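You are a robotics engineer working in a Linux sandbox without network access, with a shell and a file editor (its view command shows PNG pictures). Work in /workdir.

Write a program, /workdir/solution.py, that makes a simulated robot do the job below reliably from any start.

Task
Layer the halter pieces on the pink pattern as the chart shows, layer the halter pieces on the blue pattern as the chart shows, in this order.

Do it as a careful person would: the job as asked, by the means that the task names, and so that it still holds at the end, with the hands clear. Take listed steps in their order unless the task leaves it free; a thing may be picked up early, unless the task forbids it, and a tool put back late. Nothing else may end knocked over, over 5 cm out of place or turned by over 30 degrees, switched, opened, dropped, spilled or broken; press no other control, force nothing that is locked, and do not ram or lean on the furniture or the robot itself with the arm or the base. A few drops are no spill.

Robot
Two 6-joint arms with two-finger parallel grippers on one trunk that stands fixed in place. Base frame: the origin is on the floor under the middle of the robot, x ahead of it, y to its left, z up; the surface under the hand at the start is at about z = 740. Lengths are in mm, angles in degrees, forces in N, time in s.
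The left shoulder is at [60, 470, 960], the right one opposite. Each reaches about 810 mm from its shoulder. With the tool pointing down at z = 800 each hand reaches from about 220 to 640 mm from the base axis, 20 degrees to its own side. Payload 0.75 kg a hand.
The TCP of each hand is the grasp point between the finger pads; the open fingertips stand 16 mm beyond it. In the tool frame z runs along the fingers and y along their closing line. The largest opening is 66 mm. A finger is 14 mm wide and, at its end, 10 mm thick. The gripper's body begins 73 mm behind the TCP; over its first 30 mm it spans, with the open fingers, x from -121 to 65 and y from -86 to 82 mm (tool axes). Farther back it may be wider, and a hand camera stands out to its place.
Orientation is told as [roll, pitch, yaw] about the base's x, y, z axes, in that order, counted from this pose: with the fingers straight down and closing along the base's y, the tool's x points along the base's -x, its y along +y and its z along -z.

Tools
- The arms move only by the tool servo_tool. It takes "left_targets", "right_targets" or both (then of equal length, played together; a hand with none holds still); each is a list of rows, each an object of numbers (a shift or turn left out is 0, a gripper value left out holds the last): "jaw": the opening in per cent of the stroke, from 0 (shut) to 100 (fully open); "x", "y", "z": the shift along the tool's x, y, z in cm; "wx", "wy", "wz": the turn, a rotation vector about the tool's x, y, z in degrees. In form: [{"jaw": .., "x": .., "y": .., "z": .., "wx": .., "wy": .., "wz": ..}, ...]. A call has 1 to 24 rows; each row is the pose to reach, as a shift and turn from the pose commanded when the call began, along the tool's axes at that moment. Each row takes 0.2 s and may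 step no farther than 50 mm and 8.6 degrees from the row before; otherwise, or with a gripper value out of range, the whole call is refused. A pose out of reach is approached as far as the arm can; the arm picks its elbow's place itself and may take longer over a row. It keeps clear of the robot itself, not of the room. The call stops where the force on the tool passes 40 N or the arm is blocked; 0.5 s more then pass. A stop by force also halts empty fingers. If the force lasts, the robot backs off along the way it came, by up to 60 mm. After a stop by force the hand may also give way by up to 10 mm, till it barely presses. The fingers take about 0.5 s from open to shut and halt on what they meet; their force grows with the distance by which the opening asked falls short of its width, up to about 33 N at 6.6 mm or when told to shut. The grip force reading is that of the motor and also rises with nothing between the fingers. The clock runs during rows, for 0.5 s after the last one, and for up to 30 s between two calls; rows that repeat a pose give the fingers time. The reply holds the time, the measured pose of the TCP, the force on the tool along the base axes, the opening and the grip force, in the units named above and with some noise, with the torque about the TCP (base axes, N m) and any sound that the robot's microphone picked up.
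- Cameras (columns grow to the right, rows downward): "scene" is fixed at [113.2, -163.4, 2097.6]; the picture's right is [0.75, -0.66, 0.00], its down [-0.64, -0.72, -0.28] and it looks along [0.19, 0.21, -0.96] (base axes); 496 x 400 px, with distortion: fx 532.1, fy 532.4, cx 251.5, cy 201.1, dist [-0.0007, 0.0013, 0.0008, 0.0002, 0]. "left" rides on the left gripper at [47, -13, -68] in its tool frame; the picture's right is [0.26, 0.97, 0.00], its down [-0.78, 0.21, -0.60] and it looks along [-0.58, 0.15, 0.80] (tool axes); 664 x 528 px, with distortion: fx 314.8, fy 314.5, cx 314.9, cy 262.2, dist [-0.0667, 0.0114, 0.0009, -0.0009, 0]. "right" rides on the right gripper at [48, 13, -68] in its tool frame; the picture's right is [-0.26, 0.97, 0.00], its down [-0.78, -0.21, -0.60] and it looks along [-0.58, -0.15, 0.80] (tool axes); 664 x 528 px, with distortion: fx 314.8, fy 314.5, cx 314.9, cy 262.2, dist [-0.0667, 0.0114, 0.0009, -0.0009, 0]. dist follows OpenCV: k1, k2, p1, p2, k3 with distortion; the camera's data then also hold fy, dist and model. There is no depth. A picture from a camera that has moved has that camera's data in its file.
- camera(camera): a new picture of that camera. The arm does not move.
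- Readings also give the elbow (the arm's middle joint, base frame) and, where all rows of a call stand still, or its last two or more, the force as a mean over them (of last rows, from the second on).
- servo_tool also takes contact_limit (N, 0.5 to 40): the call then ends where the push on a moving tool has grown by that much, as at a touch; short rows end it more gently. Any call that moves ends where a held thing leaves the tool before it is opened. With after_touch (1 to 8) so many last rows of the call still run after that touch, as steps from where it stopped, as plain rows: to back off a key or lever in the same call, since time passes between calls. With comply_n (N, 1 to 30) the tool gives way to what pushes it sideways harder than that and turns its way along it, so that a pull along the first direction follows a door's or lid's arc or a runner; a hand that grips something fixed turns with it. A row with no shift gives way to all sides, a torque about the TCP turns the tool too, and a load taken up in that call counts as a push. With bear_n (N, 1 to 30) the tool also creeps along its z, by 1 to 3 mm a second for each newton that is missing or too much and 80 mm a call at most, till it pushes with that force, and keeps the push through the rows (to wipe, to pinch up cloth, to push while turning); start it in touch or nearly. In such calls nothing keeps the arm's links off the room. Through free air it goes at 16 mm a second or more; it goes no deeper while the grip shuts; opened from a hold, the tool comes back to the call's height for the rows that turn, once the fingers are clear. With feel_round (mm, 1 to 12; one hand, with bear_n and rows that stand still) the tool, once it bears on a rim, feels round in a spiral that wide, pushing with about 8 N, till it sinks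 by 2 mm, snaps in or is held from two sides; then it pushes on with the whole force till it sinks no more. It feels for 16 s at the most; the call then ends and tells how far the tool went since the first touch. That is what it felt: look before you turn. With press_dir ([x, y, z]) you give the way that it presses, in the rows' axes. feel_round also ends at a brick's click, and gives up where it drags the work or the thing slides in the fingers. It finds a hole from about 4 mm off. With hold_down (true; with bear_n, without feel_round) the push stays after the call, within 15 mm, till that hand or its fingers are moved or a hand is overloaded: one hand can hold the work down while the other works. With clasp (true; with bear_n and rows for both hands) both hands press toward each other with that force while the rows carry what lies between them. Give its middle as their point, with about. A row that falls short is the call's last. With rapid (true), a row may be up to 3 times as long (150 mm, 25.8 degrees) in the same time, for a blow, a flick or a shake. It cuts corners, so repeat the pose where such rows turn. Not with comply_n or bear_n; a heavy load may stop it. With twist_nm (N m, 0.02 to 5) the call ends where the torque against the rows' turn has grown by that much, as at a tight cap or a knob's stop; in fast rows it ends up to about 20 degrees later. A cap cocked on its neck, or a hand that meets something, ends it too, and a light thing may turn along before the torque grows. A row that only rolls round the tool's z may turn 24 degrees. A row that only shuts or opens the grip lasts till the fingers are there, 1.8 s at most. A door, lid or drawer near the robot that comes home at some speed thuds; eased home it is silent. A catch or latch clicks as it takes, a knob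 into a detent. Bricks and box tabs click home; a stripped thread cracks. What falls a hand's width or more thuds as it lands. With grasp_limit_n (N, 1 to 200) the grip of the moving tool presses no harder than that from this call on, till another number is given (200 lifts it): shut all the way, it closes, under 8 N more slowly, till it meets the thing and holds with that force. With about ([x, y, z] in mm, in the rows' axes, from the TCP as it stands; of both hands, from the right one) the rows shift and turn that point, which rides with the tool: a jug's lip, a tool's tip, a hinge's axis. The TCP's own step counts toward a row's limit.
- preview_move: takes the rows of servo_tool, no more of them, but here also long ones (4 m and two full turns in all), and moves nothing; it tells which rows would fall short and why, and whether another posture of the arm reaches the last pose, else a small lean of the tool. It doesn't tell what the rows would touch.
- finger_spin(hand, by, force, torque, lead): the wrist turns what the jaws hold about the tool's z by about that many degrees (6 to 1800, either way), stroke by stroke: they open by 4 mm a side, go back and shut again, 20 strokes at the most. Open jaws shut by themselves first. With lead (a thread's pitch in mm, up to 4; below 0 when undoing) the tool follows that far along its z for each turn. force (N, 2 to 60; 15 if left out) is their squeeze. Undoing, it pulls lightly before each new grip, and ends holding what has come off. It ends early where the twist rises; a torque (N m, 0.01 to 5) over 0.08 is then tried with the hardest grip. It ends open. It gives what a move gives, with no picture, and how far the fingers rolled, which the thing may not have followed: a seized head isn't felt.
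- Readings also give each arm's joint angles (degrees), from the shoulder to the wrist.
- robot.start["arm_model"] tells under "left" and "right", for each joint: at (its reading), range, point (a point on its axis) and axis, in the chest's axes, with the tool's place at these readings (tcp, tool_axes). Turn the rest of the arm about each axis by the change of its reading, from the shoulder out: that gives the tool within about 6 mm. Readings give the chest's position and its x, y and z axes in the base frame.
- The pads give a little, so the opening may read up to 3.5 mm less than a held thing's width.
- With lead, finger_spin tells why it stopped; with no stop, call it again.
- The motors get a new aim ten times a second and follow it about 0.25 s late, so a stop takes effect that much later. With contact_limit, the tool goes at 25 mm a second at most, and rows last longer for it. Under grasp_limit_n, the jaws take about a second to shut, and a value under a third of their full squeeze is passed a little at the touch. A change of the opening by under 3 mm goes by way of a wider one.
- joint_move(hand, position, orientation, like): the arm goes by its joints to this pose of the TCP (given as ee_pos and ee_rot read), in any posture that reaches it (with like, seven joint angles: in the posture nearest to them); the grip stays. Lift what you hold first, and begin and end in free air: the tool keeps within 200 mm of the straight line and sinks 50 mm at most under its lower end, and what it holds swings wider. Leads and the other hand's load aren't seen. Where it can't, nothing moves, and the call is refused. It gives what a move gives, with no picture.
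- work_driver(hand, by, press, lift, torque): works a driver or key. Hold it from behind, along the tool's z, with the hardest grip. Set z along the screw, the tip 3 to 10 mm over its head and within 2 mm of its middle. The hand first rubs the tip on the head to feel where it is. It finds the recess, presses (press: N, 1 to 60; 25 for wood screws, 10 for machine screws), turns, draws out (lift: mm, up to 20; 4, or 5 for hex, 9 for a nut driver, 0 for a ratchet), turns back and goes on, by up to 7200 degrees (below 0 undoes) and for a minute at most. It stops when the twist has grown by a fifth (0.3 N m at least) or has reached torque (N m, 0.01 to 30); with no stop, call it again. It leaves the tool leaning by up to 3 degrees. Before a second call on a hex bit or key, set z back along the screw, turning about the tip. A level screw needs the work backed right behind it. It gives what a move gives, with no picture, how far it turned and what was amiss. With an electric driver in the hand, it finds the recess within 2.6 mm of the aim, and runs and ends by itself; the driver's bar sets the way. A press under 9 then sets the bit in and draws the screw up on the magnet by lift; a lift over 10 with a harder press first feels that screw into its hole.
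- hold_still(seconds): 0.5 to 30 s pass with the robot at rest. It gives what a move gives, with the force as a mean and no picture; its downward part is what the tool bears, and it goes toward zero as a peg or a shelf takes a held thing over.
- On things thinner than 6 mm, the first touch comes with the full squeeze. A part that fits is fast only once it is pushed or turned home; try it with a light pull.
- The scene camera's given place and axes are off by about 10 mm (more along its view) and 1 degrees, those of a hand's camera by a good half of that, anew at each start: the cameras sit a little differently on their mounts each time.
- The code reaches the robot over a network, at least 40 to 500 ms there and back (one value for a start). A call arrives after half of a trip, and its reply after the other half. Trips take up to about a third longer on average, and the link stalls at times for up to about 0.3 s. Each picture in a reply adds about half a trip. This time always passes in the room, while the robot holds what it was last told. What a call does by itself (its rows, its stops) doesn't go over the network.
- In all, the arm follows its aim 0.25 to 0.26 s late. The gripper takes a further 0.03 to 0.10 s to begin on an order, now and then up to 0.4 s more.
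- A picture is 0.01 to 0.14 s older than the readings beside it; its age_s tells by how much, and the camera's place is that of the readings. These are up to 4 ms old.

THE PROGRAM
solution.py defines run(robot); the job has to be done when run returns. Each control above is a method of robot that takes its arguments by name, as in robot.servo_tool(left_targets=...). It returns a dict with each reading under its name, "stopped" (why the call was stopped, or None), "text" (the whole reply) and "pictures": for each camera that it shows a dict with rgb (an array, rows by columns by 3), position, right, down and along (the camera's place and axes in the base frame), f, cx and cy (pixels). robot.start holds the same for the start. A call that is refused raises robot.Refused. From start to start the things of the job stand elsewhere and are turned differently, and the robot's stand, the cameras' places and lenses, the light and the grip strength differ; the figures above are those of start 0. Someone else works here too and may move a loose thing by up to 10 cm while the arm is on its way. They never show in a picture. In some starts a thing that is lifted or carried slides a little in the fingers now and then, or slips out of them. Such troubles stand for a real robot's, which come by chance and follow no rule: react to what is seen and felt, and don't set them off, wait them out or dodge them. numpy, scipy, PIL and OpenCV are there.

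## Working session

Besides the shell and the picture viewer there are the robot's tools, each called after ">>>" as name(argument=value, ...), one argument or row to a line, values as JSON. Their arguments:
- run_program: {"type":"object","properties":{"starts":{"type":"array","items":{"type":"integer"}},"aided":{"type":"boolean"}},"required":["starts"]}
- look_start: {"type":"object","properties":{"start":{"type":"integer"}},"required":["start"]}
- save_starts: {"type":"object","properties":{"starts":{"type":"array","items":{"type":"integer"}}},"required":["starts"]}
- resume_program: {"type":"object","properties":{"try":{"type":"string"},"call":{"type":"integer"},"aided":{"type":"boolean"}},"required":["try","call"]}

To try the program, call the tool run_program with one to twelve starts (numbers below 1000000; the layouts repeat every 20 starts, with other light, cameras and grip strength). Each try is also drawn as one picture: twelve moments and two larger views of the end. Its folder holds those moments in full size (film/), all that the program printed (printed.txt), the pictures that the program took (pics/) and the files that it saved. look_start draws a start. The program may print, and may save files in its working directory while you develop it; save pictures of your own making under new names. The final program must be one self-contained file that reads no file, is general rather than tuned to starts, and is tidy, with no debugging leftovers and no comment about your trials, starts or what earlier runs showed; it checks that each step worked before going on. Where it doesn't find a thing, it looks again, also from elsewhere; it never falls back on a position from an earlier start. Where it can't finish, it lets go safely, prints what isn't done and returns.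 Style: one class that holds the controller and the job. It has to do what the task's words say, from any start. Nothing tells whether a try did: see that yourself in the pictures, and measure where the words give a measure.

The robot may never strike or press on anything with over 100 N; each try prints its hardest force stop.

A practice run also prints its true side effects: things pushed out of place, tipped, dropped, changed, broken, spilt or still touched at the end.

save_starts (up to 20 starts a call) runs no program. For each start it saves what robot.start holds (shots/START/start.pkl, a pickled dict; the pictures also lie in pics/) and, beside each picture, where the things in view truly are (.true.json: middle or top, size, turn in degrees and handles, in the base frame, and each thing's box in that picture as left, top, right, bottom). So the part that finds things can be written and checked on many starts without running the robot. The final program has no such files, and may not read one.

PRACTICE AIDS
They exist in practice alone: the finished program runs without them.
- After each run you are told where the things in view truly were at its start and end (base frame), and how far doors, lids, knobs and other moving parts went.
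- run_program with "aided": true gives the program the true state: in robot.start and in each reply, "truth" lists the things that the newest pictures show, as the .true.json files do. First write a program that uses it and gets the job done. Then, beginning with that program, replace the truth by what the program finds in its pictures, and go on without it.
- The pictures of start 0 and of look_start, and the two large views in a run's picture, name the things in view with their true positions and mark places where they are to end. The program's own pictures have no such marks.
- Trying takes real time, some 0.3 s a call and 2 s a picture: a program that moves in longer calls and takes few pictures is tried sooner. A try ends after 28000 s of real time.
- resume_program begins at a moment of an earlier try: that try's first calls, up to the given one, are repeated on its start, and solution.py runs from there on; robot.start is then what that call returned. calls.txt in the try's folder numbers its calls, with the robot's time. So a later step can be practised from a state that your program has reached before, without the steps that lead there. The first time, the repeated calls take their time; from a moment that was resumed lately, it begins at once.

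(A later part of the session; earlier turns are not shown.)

```bash
cd /workdir; cat dev/p1.py
```

```text
"""Layers the halter pieces on the pink pattern and then on the blue one.

Lengths are in mm and angles in radians. A hand's pose is the middle between its fingertips with the tool's
axes. Places are told in the frame of the cutting mat's grid, which lies close to the robot's base frame.
"""
from types import SimpleNamespace

import cv2
import numpy as np
from scipy import ndimage
from scipy.spatial.transform import Rotation

HANDS = ("left", "right")
PATTERNS = ("pink", "blue")
LAYERS = ("gold", "mesh", "lining", "cup")
JOINTS = [0, 1, 3, 4, 5, 6]
UP = np.array([0.0, 0.0, 1.0])
DOWNWARD = np.diag([-1.0, 1.0, -1.0])
STROKE = 66.0
TIP = np.array([3.8, 0.0, 16.0])
WRIST, REACH = 216.0, 583.0  # from the fingertips to the wrist, and from there to the shoulder at most
WRIST_TURN = np.radians(158)
FRICTION = np.radians([[-0.15, -1.4, -0.4, -0.17, -0.35, -0.25], [0.15, 0.95, 0.4, 0.17, 0.35, 0.25]])

# Silhouette of a fingertip, from the middle of its end: pairs of points along three edges.
FINGER_EDGES = np.array([[[3.5, 0, 0], [-3.5, 0, 0]], [[-5.4, 0.1, -1.2], [-15.4, 2.8, -30]],
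                         [[11.2, 14.4, -30], [5.2, 2.4, -1.2]]])

MAT_Z = 749.0
CARRY_Z = 935.0
STAND_X, STAND_Z = 160.0, 818.0  # the front edge and the top of the robot's own stand
GRID = np.array([19.95, 19.96])

# Half of a cloth piece's outline, from the apex round to the middle of the base.
HALF_OUTLINE = np.array([[75, 0], [71.6, 5], [66.4, 10], [53.4, 20], [38.3, 30], [21.1, 40], [2.2, 50],
                         [-19.3, 60], [-31.7, 65], [-46.3, 70], [-54.6, 72], [-63, 73], [-64.8, 70],
                         [-67.1, 65], [-68.7, 60], [-70.8, 50], [-72.3, 40], [-74.1, 20], [-74.8, 0]])
OUTLINE = np.vstack([HALF_OUTLINE, HALF_OUTLINE[-2:0:-1] * [1, -1]])
APEX = np.array([75.0, 0.0])
CENTROID = np.array([-17.0, 0.0])
AXLE = np.array([-45.0, 0.0])  # the point of a dragged piece that doesn't slide sideways
CLOTH_THICKNESS = 1.4
PATTERN_Z = MAT_Z + 4

# For turning a piece over: the hand's height and its lead over the piece's middle while dragging, and its last pitch.
TOW_HEIGHT, TOW_LEAD, FLIP_PITCH = 60.0, 38.0, np.radians(20)

# Logarithms of colours against the mat's: red less green, blue less green, green; and the speckle.
TONES = {"mat": (0.0, 0.0, 0.0, 0.02), "glitter": (0.39, -0.15, 0.3, 0.03), "plain": (0.41, -0.43, -0.04, 0.005),
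         "mesh": (0.31, 0.09, 0.58, 0.003), "lining": (0.48, -0.04, 0.21, 0.004), "cup": (0.32, 0.12, -0.58, 0.01),
         "pink": (0.68, 0.26, 0.16, 0.004), "blue": (0.02, 0.35, 0.29, 0.004)}
TONE_SPREAD = np.array([0.06, 0.06, 0.3, 0.012])
FACES = {"gold": ("glitter", "plain"), "mesh": ("mesh",), "lining": ("lining",), "cup": ("cup",),
         "pink": ("pink",), "blue": ("blue",)}
SIZES = {"gold": 1.0, "mesh": 1.0, "lining": 1.0, "cup": 0.722, "pink": 1.067, "blue": 1.067}

# The plan is a picture of the work area from above.
PLAN_CORNER, PLAN_CELL, PLAN_SHAPE = np.array([130.0, -700.0]), 2.0, (300, 700)


def rotation(vector):
    return Rotation.from_rotvec(vector).as_matrix()


def rotvec(matrix):
    return Rotation.from_matrix(matrix).as_rotvec()


def unit(v):
    return v / np.linalg.norm(v, axis=-1, keepdims=True)


def wrap(value, period=2 * np.pi):
    return (value + period / 2) % period - period / 2


def turned(points, angle):
    c, s = np.cos(angle), np.sin(angle)
    return np.asarray(points) @ np.array([[c, s], [-s, c]])


def placed(points, pose):
    return turned(points, pose[2]) + pose[:2]


def within(points, pose):
    return turned(np.asarray(points) - pose[:2], -pose[2])


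def raised(points, z):
    points = np.asarray(points, float)
    return np.concatenate([points, np.broadcast_to(z, points.shape[:-1])[..., None]], -1)


def tool_axes(yaw, tilt=0.0):
    """Fingers down, turned about the vertical, then tilted about their closing line."""
    return rotation(UP * yaw) @ rotation([0, tilt, 0]) @ DOWNWARD


def camera_axes(picture):
    u, _, v = np.linalg.svd(np.column_stack([picture["right"], picture["down"], picture["along"]]))
    return u @ v


def project(picture, place, axes, points):
    """Pixels of points; those outside the lens's field fall far off the picture."""
    local = (points - place) @ axes
    depth = np.maximum(local[..., 2], 1e-3)
    x, y = local[..., 0] / depth, local[..., 1] / depth
    k1, k2, p1, p2, k3 = picture.get("dist", np.zeros(5))
    r2 = np.minimum(x * x + y * y, 4.0)
    radial = 1 + r2 * (k1 + r2 * (k2 + r2 * k3))
    u = picture["f"] * (x * radial + 2 * p1 * x * y + p2 * (r2 + 2 * x * x)) + picture["cx"]
    v = picture.get("fy", picture["f"]) * (y * radial + p1 * (r2 + 2 * y * y) + 2 * p2 * x * y) + picture["cy"]
    return np.where((r2 < 4.0)[..., None], np.stack([u, v], -1), -1e3)


def rays(picture, pixels):
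    lens = np.array([[picture["f"], 0, picture["cx"]], [0, picture.get("fy", picture["f"]), picture["cy"]], [0, 0, 1]])
    flat = cv2.undistortPointsIter(np.asarray(pixels, float).reshape(-1, 1, 2), lens,
                                   np.asarray(picture.get("dist", np.zeros(5)), float), None, None, (3, 20, 1e-9))
    return raised(flat.reshape(-1, 2), 1.0)


def sample(image, pixels):
    flat = pixels.reshape(pixels.shape[0], -1, 2).astype(np.float32)
    values = cv2.remap(image, flat[..., 0], flat[..., 1], cv2.INTER_LINEAR)
    return values.reshape(pixels.shape[:-1] + image.shape[2:])


def rim(outline, count):
    """Evenly spaced points on a closed outline, with their outward normals."""
    closed = np.vstack([outline, outline[:1]])
    run = np.r_[0, np.cumsum(np.linalg.norm(np.diff(closed, axis=0), axis=1))]
    at = (np.arange(count) + 0.5) * run[-1] / count
    side = np.searchsorted(run, at) - 1
    along = unit(closed[side + 1] - closed[side])
    return closed[side] + along * (at - run[side])[:, None], np.column_stack([along[:, 1], -along[:, 0]])


class GiveUp(Exception):
    """A step cannot be done."""


class Dropped(GiveUp):
    """What was held has left the fingers."""


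class HalterJob:
    def __init__(self, robot):
        self.robot = robot
        self.state = robot.start
        self.arms = {hand: self.describe_arm(hand) for hand in HANDS}
        self.grid_origin = None
        self.cells = PLAN_CORNER + PLAN_CELL * np.stack(np.indices(PLAN_SHAPE), -1)
        self.plan = np.full(PLAN_SHAPE, -1)
        self.plan_worth = np.zeros(PLAN_SHAPE)
        self.stacks = {}

    # ---------------------------------------------------------------- kinematics

    def describe_arm(self, hand):
        model, chest = self.state["arm_model"][hand], np.array(self.state["chest position"])
        picture = self.state["pictures"][hand]
        tcp, axes = self.read_pose(hand)
        u, _, v = np.linalg.svd(np.array(model["tool_axes"]).T)
        arm = SimpleNamespace(
            name=hand, home=np.radians(model["at"])[JOINTS], limits=np.radians(model["range"])[JOINTS],
            points=np.array(model["point"])[JOINTS] + chest, pivots=unit(np.array(model["axis"])[JOINTS]),
            tcp=np.array(model["tcp"]) + chest, axes=u @ v, side=1.0 if hand == "left" else -1.0,
            mount=axes.T @ (picture["position"] - tcp), mount_axes=axes.T @ camera_axes(picture),
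            errors=np.zeros(24), expected=np.zeros(24), sightings=[], tip=TIP.copy(),
            band=FRICTION.copy(), slide=np.full(6, 0.5),
            command=(tcp, axes), jaw=STROKE, turn=np.zeros(3), mat=np.array([86.0, 114.0, 100.0]), load=None)
        arm.q = arm.aim = arm.home
        return arm

    def read_pose(self, hand):
        turn = Rotation.from_euler("xyz", self.state[hand + "_ee_rot"], degrees=True).as_matrix()
        return np.array(self.state[hand + "_ee_pos"], float), turn @ DOWNWARD

    @staticmethod
    def chain(arm, q):
        """The TCP, the tool's axes, and the joints' axes and places, as the robot itself reckons them."""
        axes, shift, pivots, points = np.eye(3), np.zeros(3), np.empty((6, 3)), np.empty((6, 3))
        for i, turn in enumerate(rotation(arm.pivots * (q - arm.home)[:, None])):
            pivots[i], points[i] = axes @ arm.pivots[i], axes @ arm.points[i] + shift
            axes = axes @ turn
            shift = points[i] - axes @ arm.points[i]
        return axes @ arm.tcp + shift, axes @ arm.axes, pivots, points

    def true_chain(self, arm, q):
        """The same with the arm's errors: joint offsets, sag, and the turn and shift of its foot."""
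        tcp, _, pivots, points = self.chain(arm, q)
        load = np.cross(pivots, tcp - points)[:, 2] / 400
        tcp, axes, pivots, points = self.chain(arm, q + arm.errors[:6] + arm.errors[6:12] * load)
        turn, foot = rotation(arm.errors[12:15]), arm.points[1]
        shift = foot + arm.errors[15:18] - turn @ foot
        return turn @ tcp + shift, turn @ axes, pivots @ turn.T, points @ turn.T + shift, load

    def tip_pose(self, arm, q=None):
        tcp, axes = self.true_chain(arm, arm.q if q is None else q)[:2]
        return tcp + axes @ (arm.tip + arm.errors[21:] - arm.expected[21:]), axes

    def camera_pose(self, arm, q):
        tcp, axes = self.true_chain(arm, q)[:2]
        return tcp + axes @ (arm.mount + arm.errors[21:]), axes @ rotation(arm.errors[18:21]) @ arm.mount_axes

    def solve(self, arm, place, axes, seed, as_read=False):
        """Joint readings for a pose of the fingertips, or of the TCP as read; and how far they miss it."""
        q = seed.copy()
        for _ in range(40):
            at, now, pivots, points = (self.chain if as_read else self.true_chain)(arm, q)[:4]
            if not as_read:
                at = at + now @ (arm.tip + arm.errors[21:] - arm.expected[21:])
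            miss = np.r_[place - at, 200 * rotvec(axes @ now.T)]
            if np.linalg.norm(miss) < 0.02:
                break
            jacobian = np.vstack([np.cross(pivots, at - points).T, 200 * pivots.T])
            step = np.linalg.solve(jacobian.T @ jacobian + 9 * np.eye(6), jacobian.T @ miss)
            q = np.clip(q + step / max(1, np.abs(step).max() / 0.4), *arm.limits.T)
        return q, np.linalg.norm(miss)

    # ---------------------------------------------------------------- motion

    def note(self, reply):
        self.state = reply
        for arm in self.arms.values():
            seed = np.radians(reply[arm.name + "_joint angles"])[JOINTS]
            arm.q = self.solve(arm, *self.read_pose(arm.name), seed, as_read=True)[0]

    @staticmethod
    def row(command, place, turn, jaw):
        tcp, axes = command
        values = np.r_[axes.T @ (place - tcp) / 10, np.degrees(rotvec(axes.T @ turn)), 100 * jaw / STROKE]
        return dict(zip(("x", "y", "z", "wx", "wy", "wz", "jaw"), values.tolist()))

    def send(self, arm, poses, **options):
        """Plays (TCP, axes, opening) rows as the robot reckons them; returns why it stopped, if it did."""
        rows, (tcp, axes) = [], arm.command
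        for place, turn, jaw in poses:
            spin = rotvec(axes.T @ turn)
            parts = int(max(np.linalg.norm(place - tcp) / 48, np.linalg.norm(spin) / np.radians(8.3))) + 1
            rows += [(tcp + (place - tcp) * k / parts, axes @ rotation(spin * k / parts), jaw)
                     for k in range(1, parts + 1)]
            tcp, axes = place, turn
        for first in range(0, len(rows), 24):
            part = rows[first:first + 24]
            targets = [self.row(arm.command, *pose) for pose in part]
            self.note(self.robot.servo_tool(**{arm.name + "_targets": targets}, **options))
            arm.command, arm.jaw = part[-1][:2], part[-1][2]
            if self.state["stopped"]:
                self.start_afresh(arm)
                return self.state["stopped"]
        return None

    def start_afresh(self, arm):
        """After a stop the robot takes the measured pose for the commanded one."""
        arm.command, arm.aim, arm.slide = self.read_pose(arm.name), arm.q, np.full(6, 0.5)

    def led(self, arm):
        """The pose to command: each joint's aim is led by its friction, toward the way it last moved."""
        return self.chain(arm, arm.aim + arm.band[0] + arm.slide * (arm.band[1] - arm.band[0]))[:2]

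    @staticmethod
    def learn_friction(arm):
        short = arm.aim - arm.q
        share = np.where(arm.slide == 1, [[0.4], [1]], np.where(arm.slide == 0, [[1], [0.4]], 0.4))
        band = np.clip(arm.band + share * short, -0.07, 0.07)
        width = np.clip(band[1] - band[0], 0.4 * np.ptp(FRICTION, axis=0), 3 * np.ptp(FRICTION, axis=0))
        held = band[0] + arm.slide * (band[1] - band[0])
        arm.band = np.array([held - arm.slide * width, held + (1 - arm.slide) * width])

    def follow(self, arm, poses, jaw=None, rest=1, touching=False, **options):
        """Runs the fingertips through poses, a row each."""
        jaws = np.broadcast_to(arm.jaw if jaw is None else jaw, len(poses))
        rows = []
        for (place, axes), opening in zip(poses, jaws):
            q, miss = self.solve(arm, place, axes, arm.aim)
            if miss > 3:
                raise GiveUp(f"the {arm.name} hand cannot reach {np.round(place)}")
            arm.slide = np.clip(arm.slide + 3 * (q - arm.aim) / (arm.band[1] - arm.band[0]), 0, 1)
            arm.aim = q
            rows.append((*self.led(arm), opening))
        stopped = self.send(arm, rows + rows[-1:] * rest, **options)
        if rest and not touching and not stopped:
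            self.learn_friction(arm)
        return stopped

    @staticmethod
    def line(start, end, step=35.0, turn=0.12):
        spin = rotvec(start[1].T @ end[1])
        count = int(max(np.linalg.norm(end[0] - start[0]) / step, np.linalg.norm(spin) / turn)) + 1
        return [(start[0] + (end[0] - start[0]) * k / count, start[1] @ rotation(spin * k / count))
                for k in range(1, count + 1)]

    def aimed(self, arm):
        return self.tip_pose(arm, arm.aim)

    def move(self, arm, place, axes=None, step=35.0, **options):
        start = self.aimed(arm)
        end = np.asarray(place, float), start[1] if axes is None else axes
        return self.follow(arm, self.line(start, end, step), **options)

    def settle(self, arm, near=0.8, tries=4):
        """Urges on each joint that friction holds short of its aim."""
        for _ in range(tries):
            if np.linalg.norm(self.tip_pose(arm)[0] - self.aimed(arm)[0]) < near:
                break
            short = arm.aim - arm.q
            arm.slide = np.where(np.abs(short) > np.radians(0.07), short > 0, arm.slide).astype(float)
            self.send(arm, [(*self.led(arm), arm.jaw)] * 2)
            self.learn_friction(arm)

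    @staticmethod
    def stretch(arm, place, axes):
        return np.linalg.norm(place - WRIST * axes[:, 2] - arm.points[1])

    @staticmethod
    def outward(arm, point):
        """The distance and the bearing of a point from an arm's shoulder, seen from above."""
        x, y = np.asarray(point)[:2] - arm.points[1, :2]
        return np.hypot(x, y), np.arctan2(y, x)

    def leaned(self, arm, place, yaw=0.0, pitch=0.0, roll=0.0):
        """The tool's axes, leaned toward the shoulder as far as the reach demands."""
        axes = rotation([roll, 0, 0]) @ tool_axes(yaw, pitch)
        hinge = np.cross(UP, unit((arm.points[1] - place) * [1, 1, 0]))
        for angle in np.radians(np.arange(55)):
            if self.stretch(arm, place, rotation(hinge * angle) @ axes) < REACH:
                return rotation(hinge * angle) @ axes
        raise GiveUp(f"the {arm.name} hand cannot reach {np.round(place)}")

    def travel(self, arm, *stops, step=30.0, **options):
        """Goes through stops of (x, y, z, yaw, pitch, roll); angles left out are 0."""
        way = np.r_[self.aimed(arm)[0], arm.turn][None]
        for stop in stops:
            stop = np.r_[stop, np.zeros(6 - len(stop))]
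            count = int(max(np.linalg.norm((stop - way[-1])[:3]) / step, np.abs(stop - way[-1])[3:].max() / 0.12)) + 1
            way = np.vstack([way, np.linspace(way[-1], stop, count + 1)[1:]])
        for _ in range(2):
            stopped = self.follow(arm, [(row[:3], self.leaned(arm, row[:3], *row[3:])) for row in way[1:]], **options)
            reached = np.linalg.norm(way[:-1, :3] - self.tip_pose(arm)[0], axis=1).argmin() if stopped else -1
            arm.turn, way = way[reached, 3:], way[reached:]
            if arm.load and self.state[arm.name + "_opening"] < 0.6:
                raise Dropped(f"the {arm.load} piece slipped from the fingers")
            if not stopped:
                return
        raise GiveUp(f"the {arm.name} hand was stopped: {stopped[:90]}")

    def cross(self, arm, stop, **options):
        """Rises first, and goes to a stop over everything on the table."""
        place = self.aimed(arm)[0]
        rise = [np.r_[max(place[0], STAND_X + 60), place[1], 860, arm.turn]] if place[2] < 850 else []
        self.travel(arm, *rise, stop, **options)

    def park(self, arm):
        if np.linalg.norm(self.aimed(arm)[0] - [330, 420 * arm.side, 960]) > 5:
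            self.cross(arm, [330, 420 * arm.side, 960], step=45, rest=0)

    def other(self, arm):
        return self.arms[HANDS[arm.side > 0]]

    def grip(self, arm, opening, **options):
        self.note(self.robot.servo_tool(**{arm.name + "_targets": [{"jaw": 100 * opening / STROKE}]}, **options))
        arm.jaw = opening
        if self.state["stopped"]:
            self.start_afresh(arm)

    # ---------------------------------------------------------------- calibration

    def look(self, arm):
        """A picture from a hand at rest, with the camera's true pose; the mat's grid refines the arm's errors."""
        picture = self.robot.camera(camera=arm.name)["pictures"][arm.name]
        axes = camera_axes(picture) @ arm.mount_axes.T
        q = self.solve(arm, picture["position"] - axes @ arm.mount, axes, arm.q, as_read=True)[0]
        arm.q = q
        return self.register(arm, picture, q)

    def register(self, arm, picture, q):
        place, axes = self.camera_pose(arm, q)
        found = self.fit_grid(picture, place, axes, sure=len(arm.sightings) >= 3)
        if found is not None:
            axes, height, node = found
            if self.grid_origin is None:
                self.grid_origin = place[:2] + node
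            place = np.r_[place[:2] + wrap(self.grid_origin - place[:2] - node, GRID), MAT_Z + height]
            arm.sightings.append((q, place, axes))
            self.calibrate(arm)
        return self.view_of(arm, picture, place, axes)

    def calibrate(self, arm):
        spread = np.r_[np.radians([0.6, 0.5, 0.5, 3, 3, 3]), np.radians([0.4] * 6), np.radians([0.3] * 3), [6, 6, 3],
                       np.radians([0.4] * 3), [1.5] * 3]
        scale = np.r_[[1 / 0.3] * 3, [1 / np.radians(0.06)] * 3]
        for _ in range(3):
            normal, pull = np.diag(spread ** -2.0), (arm.expected - arm.errors) / spread ** 2
            for q, place, axes in arm.sightings[:6] + arm.sightings[6:][-24:]:
                _, tool, pivots, points, load = self.true_chain(arm, q)
                at, now = self.camera_pose(arm, q)
                joints = np.vstack([np.cross(pivots, at - points).T, pivots.T])
                foot = np.vstack([np.cross(np.eye(3), at - points[1]).T, np.eye(3)])
                zero = np.zeros((3, 3))
                jacobian = np.hstack([joints, joints * load, foot, np.eye(6, 3), np.block([[zero, tool], [tool, zero]])])
                jacobian *= scale[:, None]
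                miss = np.r_[place - at, rotvec(axes @ now.T)] * scale
                weight = 1 / np.sqrt(1 + miss @ miss / 50)
                normal += weight * jacobian.T @ jacobian
                pull += weight * jacobian.T @ miss
            arm.errors = arm.errors + np.linalg.solve(normal, pull)

    @staticmethod
    def mat_mask(rgb):
        red, green, blue = cv2.split(cv2.GaussianBlur(rgb.astype(np.float32), (0, 0), 1.5) + 4)
        return (green > 1.12 * red) & (green > 0.97 * blue) & (green > 35)

    def grid_lines(self, rgb):
        """Pixels on thin bright lines of the mat, with the lines' directions and strengths."""
        mat = cv2.erode(self.mat_mask(rgb).astype(np.uint8), np.ones((7, 7), np.uint8)) > 0
        light = cv2.GaussianBlur(np.log(rgb.astype(np.float32).sum(2) + 30), (0, 0), 1.2)
        gx, gy = cv2.Sobel(light, -1, 1, 0) / 8, cv2.Sobel(light, -1, 0, 1) / 8
        xx, yy, xy = (cv2.Sobel(light, -1, *order) / 4 for order in ((2, 0), (0, 2), (1, 1)))
        a, b = (yy - xx) / 2, -xy
        strength = np.hypot(a, b) - (xx + yy) / 2
        across = np.arctan2(b, a) / 2
        offset = (gx * np.cos(across) + gy * np.sin(across)) / np.maximum(strength, 1e-6)
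        ridge = mat & (xx + yy < 0) & (strength > 0.002)
        mean_a, mean_b, total = (cv2.GaussianBlur(v * strength * ridge, (0, 0), 2.5) for v in (a, b, np.hypot(a, b)))
        straight = np.hypot(mean_a, mean_b) / (total + 1e-12)
        v, u = np.nonzero(ridge & (np.abs(offset) < 0.6) & (straight > 0.7))
        best = np.argsort(-(strength * straight)[v, u])[:5000]
        v, u = v[best], u[best]
        pixels = np.column_stack([u + offset[v, u] * np.cos(across[v, u]), v + offset[v, u] * np.sin(across[v, u])])
        angle = np.arctan2(mean_b[v, u], mean_a[v, u]) / 2
        return pixels, np.column_stack([-np.sin(angle), np.cos(angle)]), strength[v, u]

    def fit_grid(self, picture, place, axes, sure):
        """The camera's axes, its height and the way to a grid node under it, or None without a clear grid."""
        pixels, along, strength = self.grid_lines(picture["rgb"])
        if len(pixels) < 400:
            return None
        sight = unit(rays(picture, pixels))
        planes = unit(np.cross(sight, rays(picture, pixels + along)))
        near = (sight @ axes[2]) < -0.45
        if near.sum() < 400:
            return None
        sight, planes = sight[near], planes[near]
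        trust = np.minimum(strength[near] / np.percentile(strength[near], 70), 1)
        each = np.arange(len(sight))

        # Each line's plane of sight holds one of the grid's two directions.
        askew = np.abs((planes @ axes.T)[:, :2]) / np.sqrt(np.maximum(1 - (sight @ axes.T)[:, :2] ** 2, 0.05))
        across = 1 - askew.argmin(1)
        trust = trust * (askew.min(1) < (0.15 if sure else 0.25))

        # Under the right turn and height the lines fall evenly spaced; their phase gives the node.
        span, few = np.radians([0] if sure else np.arange(-7.5, 8, 1.25)), np.nonzero(trust)[0][::1 if sure else 5]
        heights = place[2] - MAT_Z + np.arange(-6, 7) * (0.5 if sure else 2.0)
        members, best = np.eye(2, dtype=np.float32)[across[few]] * trust[few, None].astype(np.float32), -1
        for turn in rotation(np.stack(np.meshgrid(span, span, span), -1).reshape(-1, 3)) @ axes:
            seen = sight[few] @ turn.T
            slope = seen[np.arange(len(few)), across[few]] / -seen[:, 2] / GRID[across[few]]
            phase = np.outer(2 * np.pi * heights, slope).astype(np.float32)
            sums = np.cos(phase) @ members + 1j * (np.sin(phase) @ members)
            score = np.abs(sums).sum(1)
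            if score.max() > best:
                best, axes, height = score.max(), turn, heights[score.argmax()]
                node = np.angle(sums[score.argmax()]) / (2 * np.pi) * GRID

        for width in (4, 3, 2, 1.5, 1, 0.8, 0.8, 0.8):
            seen = sight @ axes.T
            hit = seen * (height / -seen[:, 2:])
            slant = np.eye(3)[across] + np.outer(hit[each, across] / height, UP)
            pixel = np.linalg.norm((slant @ axes)[:, :2], axis=1) * (hit @ axes[:, 2]) / picture["f"]
            miss = wrap(hit[each, across] - node[across], GRID[across]) / pixel
            jacobian = np.column_stack([np.cross(hit, slant), slant[:, 2], -np.eye(2)[across]]) / pixel[:, None]
            weight = trust / (1 + (miss / width) ** 2) ** 2
            normal = jacobian.T * weight @ jacobian + 1e-3 * np.eye(6)
            step = -np.linalg.solve(normal, jacobian.T * weight @ miss)
            axes, height, node = rotation(step[:3]) @ axes, height + step[3], node + step[4:]
        doubt = np.sqrt(np.diag(np.linalg.inv(normal)))
        if trust[np.abs(miss) < 1].sum() < 0.6 * trust.sum() or doubt[3:].max() > 0.7:
            return None
        return axes, height, node

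    def find_fingertips(self, arm, picture, opening):
        """Fits the fingertips' silhouettes, which tells how the camera sits on its mount; returns the fit's share."""
        steps = [np.linspace(0, 1, n)[:, None] for n in (6, 20, 20)]
        half = np.vstack([a + (b - a) * t for (a, b), t in zip(FINGER_EDGES, steps)]) + [0, opening / 2, 0]
        runs = np.vstack([np.tile(unit(b - a), (len(t), 1)) for (a, b), t in zip(FINGER_EDGES, steps)])
        points, runs = np.vstack([half, half * [1, -1, 1]]) + TIP, np.vstack([runs, runs * [-1, 1, -1]])

        def seen(shift, where=points):
            return project(picture, arm.mount + shift, arm.mount_axes, where)

        def normals_at(shift):
            along = unit(seen(shift, points + runs) - seen(shift))
            return np.column_stack([-along[:, 1], along[:, 0]])

        light = cv2.GaussianBlur(picture["rgb"].max(2).astype(np.float32), (0, 0), 0.9)
        shifts = np.stack(np.meshgrid(*[np.arange(-20, 21, 1.33)] * 3), -1).reshape(-1, 1, 3)
        pixels, normals, level = seen(shifts), normals_at(np.zeros(3)), np.log(light + 15)
        contrast = sample(level, pixels + 3.5 * normals) - sample(level, pixels - 3.5 * normals)
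        shift = shifts[np.argmax(np.clip(contrast, -0.4, 0.4).mean(1)), 0]
        for span in (5, 3, 2, 2):
            pixels, normals, t = seen(shift), normals_at(shift), np.arange(-span, span, 0.1)
            probe = pixels[:, None] + t[:, None] * normals[:, None]
            rise = sample(light, probe + 0.7 * normals[:, None]) - sample(light, probe - 0.7 * normals[:, None])
            miss = t[rise.argmax(1)]
            weight = np.clip(rise.max(1) / 10, 0, 1) / (1 + (2 * miss / span) ** 2) ** 2
            jacobian = np.column_stack([((seen(shift + d) - pixels) * normals).sum(1) for d in np.eye(3)])
            shift = shift + np.linalg.solve(jacobian.T * weight @ jacobian + np.eye(3), jacobian.T * weight @ miss)
        arm.errors[21:] = arm.expected[21:] = shift
        return np.mean((np.abs(miss) < 1.2) & (rise.max(1) > 2))
```

```bash
cd /workdir; cat dev/p2.py
```

```text
    # ---------------------------------------------------------------- seeing

    def view_of(self, arm, picture, place, axes):
        """A picture with its camera's pose and its tones."""
        rgb, mat = picture["rgb"].astype(np.float32), self.mat_mask(picture["rgb"])
        if mat.sum() > 3000:
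            arm.mat = np.median(rgb[mat], axis=0)
        red, green, blue = cv2.split(np.log((cv2.GaussianBlur(rgb, (0, 0), 0.7) + 5) / (arm.mat + 5)).astype(np.float32))
        ripple = np.abs(red + green - cv2.GaussianBlur(red + green, (0, 0), 4)) / 2
        speckle = cv2.medianBlur(np.minimum(ripple * 2000, 60).astype(np.uint8), 15).astype(np.float32) / 2000
        return SimpleNamespace(arm=arm, picture=picture, place=place, axes=axes,
                               tones=cv2.merge([red - green, blue - green, green, speckle]))

    @staticmethod
    def pixels_of(view, points):
        """Where points lie in a view, and whether they are in it and clear of the open fingers."""
        arm, pixels = view.arm, project(view.picture, view.place, view.axes, points)
        clear = ((pixels > 2) & (pixels < np.array(view.tones.shape[1::-1]) - 3)).all(-1)
        sight = unit((points - view.place) @ view.axes @ arm.mount_axes.T)
        for side in ([1, 1, 1], [1, -1, 1]):
            edges = (FINGER_EDGES + [0, STROKE / 2, 0]) * side + TIP - arm.mount - arm.expected[21:]
            walls = unit(np.cross(edges[:, 0], edges[:, 1]))
            walls *= np.sign(walls @ edges.mean((0, 1)))[:, None]
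            clear &= (sight @ walls.T).min(-1) < -0.025
        return pixels, clear

    def from_above(self, view):
        """The tone that a view shows in each cell of the plan, and how steeply it sees the cell."""
        points = raised(self.cells, MAT_Z + 2)
        pixels, clear = self.pixels_of(view, points)
        tones = sample(cv2.GaussianBlur(view.tones, (0, 0), 1.5), pixels)
        distance = np.linalg.norm((tones[..., None, :] - list(TONES.values())) / TONE_SPREAD, axis=-1)
        return distance.argmin(-1), clear * unit(view.place - points)[..., 2]

    def draw_plan(self, view, anew=True):
        """Enters a view where it is the steepest; anew, also wherever it is steep enough."""
        tones, worth = self.from_above(view)
        better = worth > np.clip(self.plan_worth, 0.45, 0.72 if anew else 1.0)
        self.plan[better], self.plan_worth[better] = tones[better], worth[better]

    def shows(self, *tones):
        return np.isin(self.plan, [list(TONES).index(tone) for tone in tones])

    def things(self, kind):
        """The things of a kind in the plan, with their middles, their main faces and the bearing of a corner."""
        whole = cv2.contourArea(OUTLINE.astype(np.float32)) * (SIZES[kind] / PLAN_CELL) ** 2
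        labels = ndimage.label(ndimage.binary_opening(self.shows(*FACES[kind]), iterations=2))[0]
        ground, found = self.shows("mat", "plain", *PATTERNS), []
        for label in np.nonzero(np.bincount(labels.ravel())[1:] > 0.25 * whole)[0] + 1:
            blob = ndimage.binary_fill_holes(labels == label)
            ring = ndimage.binary_dilation(blob, iterations=8) & ~ndimage.binary_dilation(blob, iterations=3)
            if blob.sum() < 1.7 * whole and ground[ring].mean() > 0.5:
                middle = self.cells[blob].mean(0)
                found.append(SimpleNamespace(
                    kind=kind, blob=blob, middle=middle, share=blob.sum() / whole,
                    bearing=np.angle((((self.cells[blob] - middle) @ [1, 1j]) ** 3).sum()) / 3,
                    face=max(FACES[kind], key=lambda face: self.shows(face)[blob].sum())))
        return found

    def loose(self, kind):
        """The things of a kind that are not yet part of a stack, the most complete first."""
        taken = [stack.pose[:2] for stack in self.stacks.values() if kind in LAYERS[:stack.layers]]
        free = [thing for thing in self.things(kind) if all(np.linalg.norm(thing.middle - at) > 60 for at in taken)]
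        return sorted(free, key=lambda thing: abs(np.log(thing.share)))

    def fit_outline(self, view, face, size, pose, height, spans=(8, 4, 2.5, 2, 2), part=1.0):
        """Draws an outline onto the edges of a face's colour near it, using that part of its length from the base.

        height gives the heights of points of the rim. Returns the pose, the share of the visible rim that fits,
        and the share of it that has the face's colour just inside.
        """
        points, normals = rim(OUTLINE * size, 150)
        used = points[:, 0] < size * APEX[0] * (2 * part - 1)
        points, normals, pose = points[used], normals[used], np.array(pose, float)
        for span in spans:
            at, out, t = placed(points, pose), turned(normals, pose[2]), np.arange(-span - 2, span + 2.01, 0.25)
            probes = raised(at[:, None] + t[:, None] * out[:, None], np.reshape(height(at, out), (-1, 1)))
            pixels, clear = self.pixels_of(view, probes)
            tones = (sample(view.tones, pixels)[..., :3] - TONES[face][:3]) / (1.6 * TONE_SPREAD[:3])
            likeness = np.exp(-0.5 * (tones ** 2).sum(-1))
            change = np.linalg.norm((tones[:, 12:-4] - tones[:, 4:-12]) * [1, 1, 2], axis=2)
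            score = np.sqrt(change) * likeness[:, :-16] * np.clip(1.3 - likeness[:, 16:] / (likeness[:, :-16] + 0.01), 0, 1)
            near = score > 0.6 * score.max(1, keepdims=True)
            miss = t[8:-8][(change * near).argmax(1)]
            visible, strength = clear.all(1), np.clip(score.max(1) / 0.3, 0, 1)
            weight = visible * strength / (1 + (2 * miss / span) ** 2) ** 2
            lever = at - pose[:2]
            jacobian = np.column_stack([out, lever[:, 0] * out[:, 1] - lever[:, 1] * out[:, 0]])
            pose += np.linalg.solve(jacobian.T * weight @ jacobian + np.diag([0.1, 0.1, 300]), jacobian.T * weight @ miss)
        count = max(visible.sum(), len(points) / 2)
        return SimpleNamespace(pose=pose, fit=np.exp(-0.5 * (miss[visible & (strength > 0.5)] / 1.2) ** 2).sum() / count,
                               filled=(likeness[visible, 0] > 0.2).sum() / count)

    def fit_thing(self, view, thing, heading, z=MAT_Z + CLOTH_THICKNESS):
        """Gives a thing its pose. Its three corners are much alike; the one toward heading is the likeliest apex."""
        def height(at, out):
            if thing.kind in PATTERNS:  # where its side faces the camera, a pattern's colour ends at the mat
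                return np.where(((view.place[:2] - at) * out).sum(1) > 0, MAT_Z + 1, PATTERN_Z)
            return z

        size = SIZES[thing.kind]
        fits = [self.fit_outline(view, thing.face, size, np.r_[thing.middle - turned(CENTROID * size, angle), angle], height)
                for angle in thing.bearing + np.radians([0, 120, 240])]
        best = max(fits, key=lambda found: found.fit + 0.06 * np.cos(found.pose[2] - heading))
        thing.pose, thing.fit, thing.filled = np.r_[best.pose[:2], wrap(best.pose[2])], best.fit, best.filled
        return thing

    def fit_held(self, view, face, stack, guess, lift):
        """Fits a piece that lies on a stack but for its apex, which is held up by lift."""
        border, normals = rim(OUTLINE * SIZES[stack.colour], 60)

        def height(at, _):
            beyond = ((within(at, stack.pose)[:, None] - border) * normals).sum(2).max(1)
            station = np.linalg.norm(at - placed(APEX, guess), axis=1)
            lying = np.interp(beyond, [5, 35], [self.top_of(stack), MAT_Z]) + CLOTH_THICKNESS
            return lying + lift * np.clip(1 - station / 70, 0, 1) ** 2

        return self.fit_outline(view, face, 1.0, guess, height, spans=(12, 6, 3, 2, 2), part=0.8)

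    @staticmethod
    def top_of(stack):
        return PATTERN_Z + CLOTH_THICKNESS * stack.layers

    def look_at(self, arm, point, yaw=0.0):
        """A view with the point just below the open fingertips, entered in the plan."""
        self.park(self.other(arm))
        sight = arm.mount - TIP + 250 * unit(TIP + [14, 0, 0] - arm.mount)
        yaw, pitch, place = self.wound(arm, point, yaw), np.radians(10), raised(point, 910)
        for _ in range(4):
            place = (place + raised(point, MAT_Z) - self.leaned(arm, place, yaw, pitch) @ sight) / 2
        self.cross(arm, np.r_[place, yaw, pitch], jaw=STROKE, rest=2)
        view = self.look(arm)
        self.draw_plan(view)
        return view

    def wound(self, arm, point, yaw):
        """The same yaw, wound to where the wrist can reach it."""
        bearing = self.outward(arm, point)[1]
        return bearing + np.clip(wrap(yaw - bearing), -WRIST_TURN, WRIST_TURN)

    def nearest_arm(self, *points):
        return min(self.arms.values(), key=lambda arm: max(self.outward(arm, point)[0] for point in points))

    def locate(self, kind, near, heading=0.0, arm=None):
        """Looks closely at the thing of a kind that was last seen near a point, and follows it if it has moved."""
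        for attempt in range(4):
            view = self.look_at(arm or self.nearest_arm(near), near, yaw=[0.0, 0.0, 0.6, -0.6][attempt])
            found = [thing for thing in self.loose(kind) if np.linalg.norm(thing.middle - near) < 140]
            if not found:
                continue
            thing = min(found, key=lambda thing: np.linalg.norm(thing.middle - near))
            centred, near = np.linalg.norm(thing.middle - near) < 25, thing.middle
            self.fit_thing(view, thing, heading)
            if centred and (thing.fit > 0.6 or attempt > 1):
                return thing
        raise GiveUp(f"the {kind} piece is not where it was")

    # ---------------------------------------------------------------- getting ready

    def prepare(self, arm):
        """Finds the fingertips in the hand's picture, and the arm's errors from three views of the grid."""
        x, y, turn = 380.0, 210.0 * arm.side, -arm.side * np.radians(70)
        self.travel(arm, [x, y, 900], rest=2)
        picture = self.robot.camera(camera=arm.name)["pictures"][arm.name]
        self.find_fingertips(arm, picture, STROKE)
        self.register(arm, picture, arm.q)
        for stop in ([x, y, 835, turn], [x + 40, y - 70 * arm.side, 850, turn / 3.5, np.radians(-15)]):
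            self.travel(arm, stop, rest=2)
            self.look(arm)

    def join_frames(self, view):
        """Both arms must count the grid's lines alike: shifts an arm's frame to where its view agrees with the plan."""
        tones, worth = self.from_above(view)
        both, arm = (worth > 0.65) & (self.plan_worth > 0.65), view.arm
        shifts = [GRID * [i, k] for i in (0, -1, 1) for k in (0, -1, 1)]
        shift = max(shifts, key=lambda way: (np.roll(tones, np.rint(way / PLAN_CELL).astype(int), (0, 1)) == self.plan)[both].sum())
        arm.errors[15:17] += shift
        arm.expected[15:17] += shift
        arm.sightings = [(q, place + raised(shift, 0), axes) for q, place, axes in arm.sightings]
        view.place = view.place + raised(shift, 0)

    def survey(self, first=False):
        """Draws the plan afresh from views of both hands."""
        self.plan_worth[:] = 0
        for arm in self.arms.values():
            self.park(self.other(arm))
            if first:
                self.prepare(arm)
            for count, (x, y) in enumerate(((250, 30), (430, 130), (430, 330), (250, 430), (250, 230))):
                self.cross(arm, [x, y * arm.side, 930, 0, np.radians(8)], jaw=STROKE, rest=2)
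                view = self.look(arm)
                if first and count == 0:
                    self.join_frames(view)
                self.draw_plan(view, anew=False)
            if len(arm.sightings) < 3:
                raise GiveUp(f"the {arm.name} hand's camera finds no grid on the mat")
```

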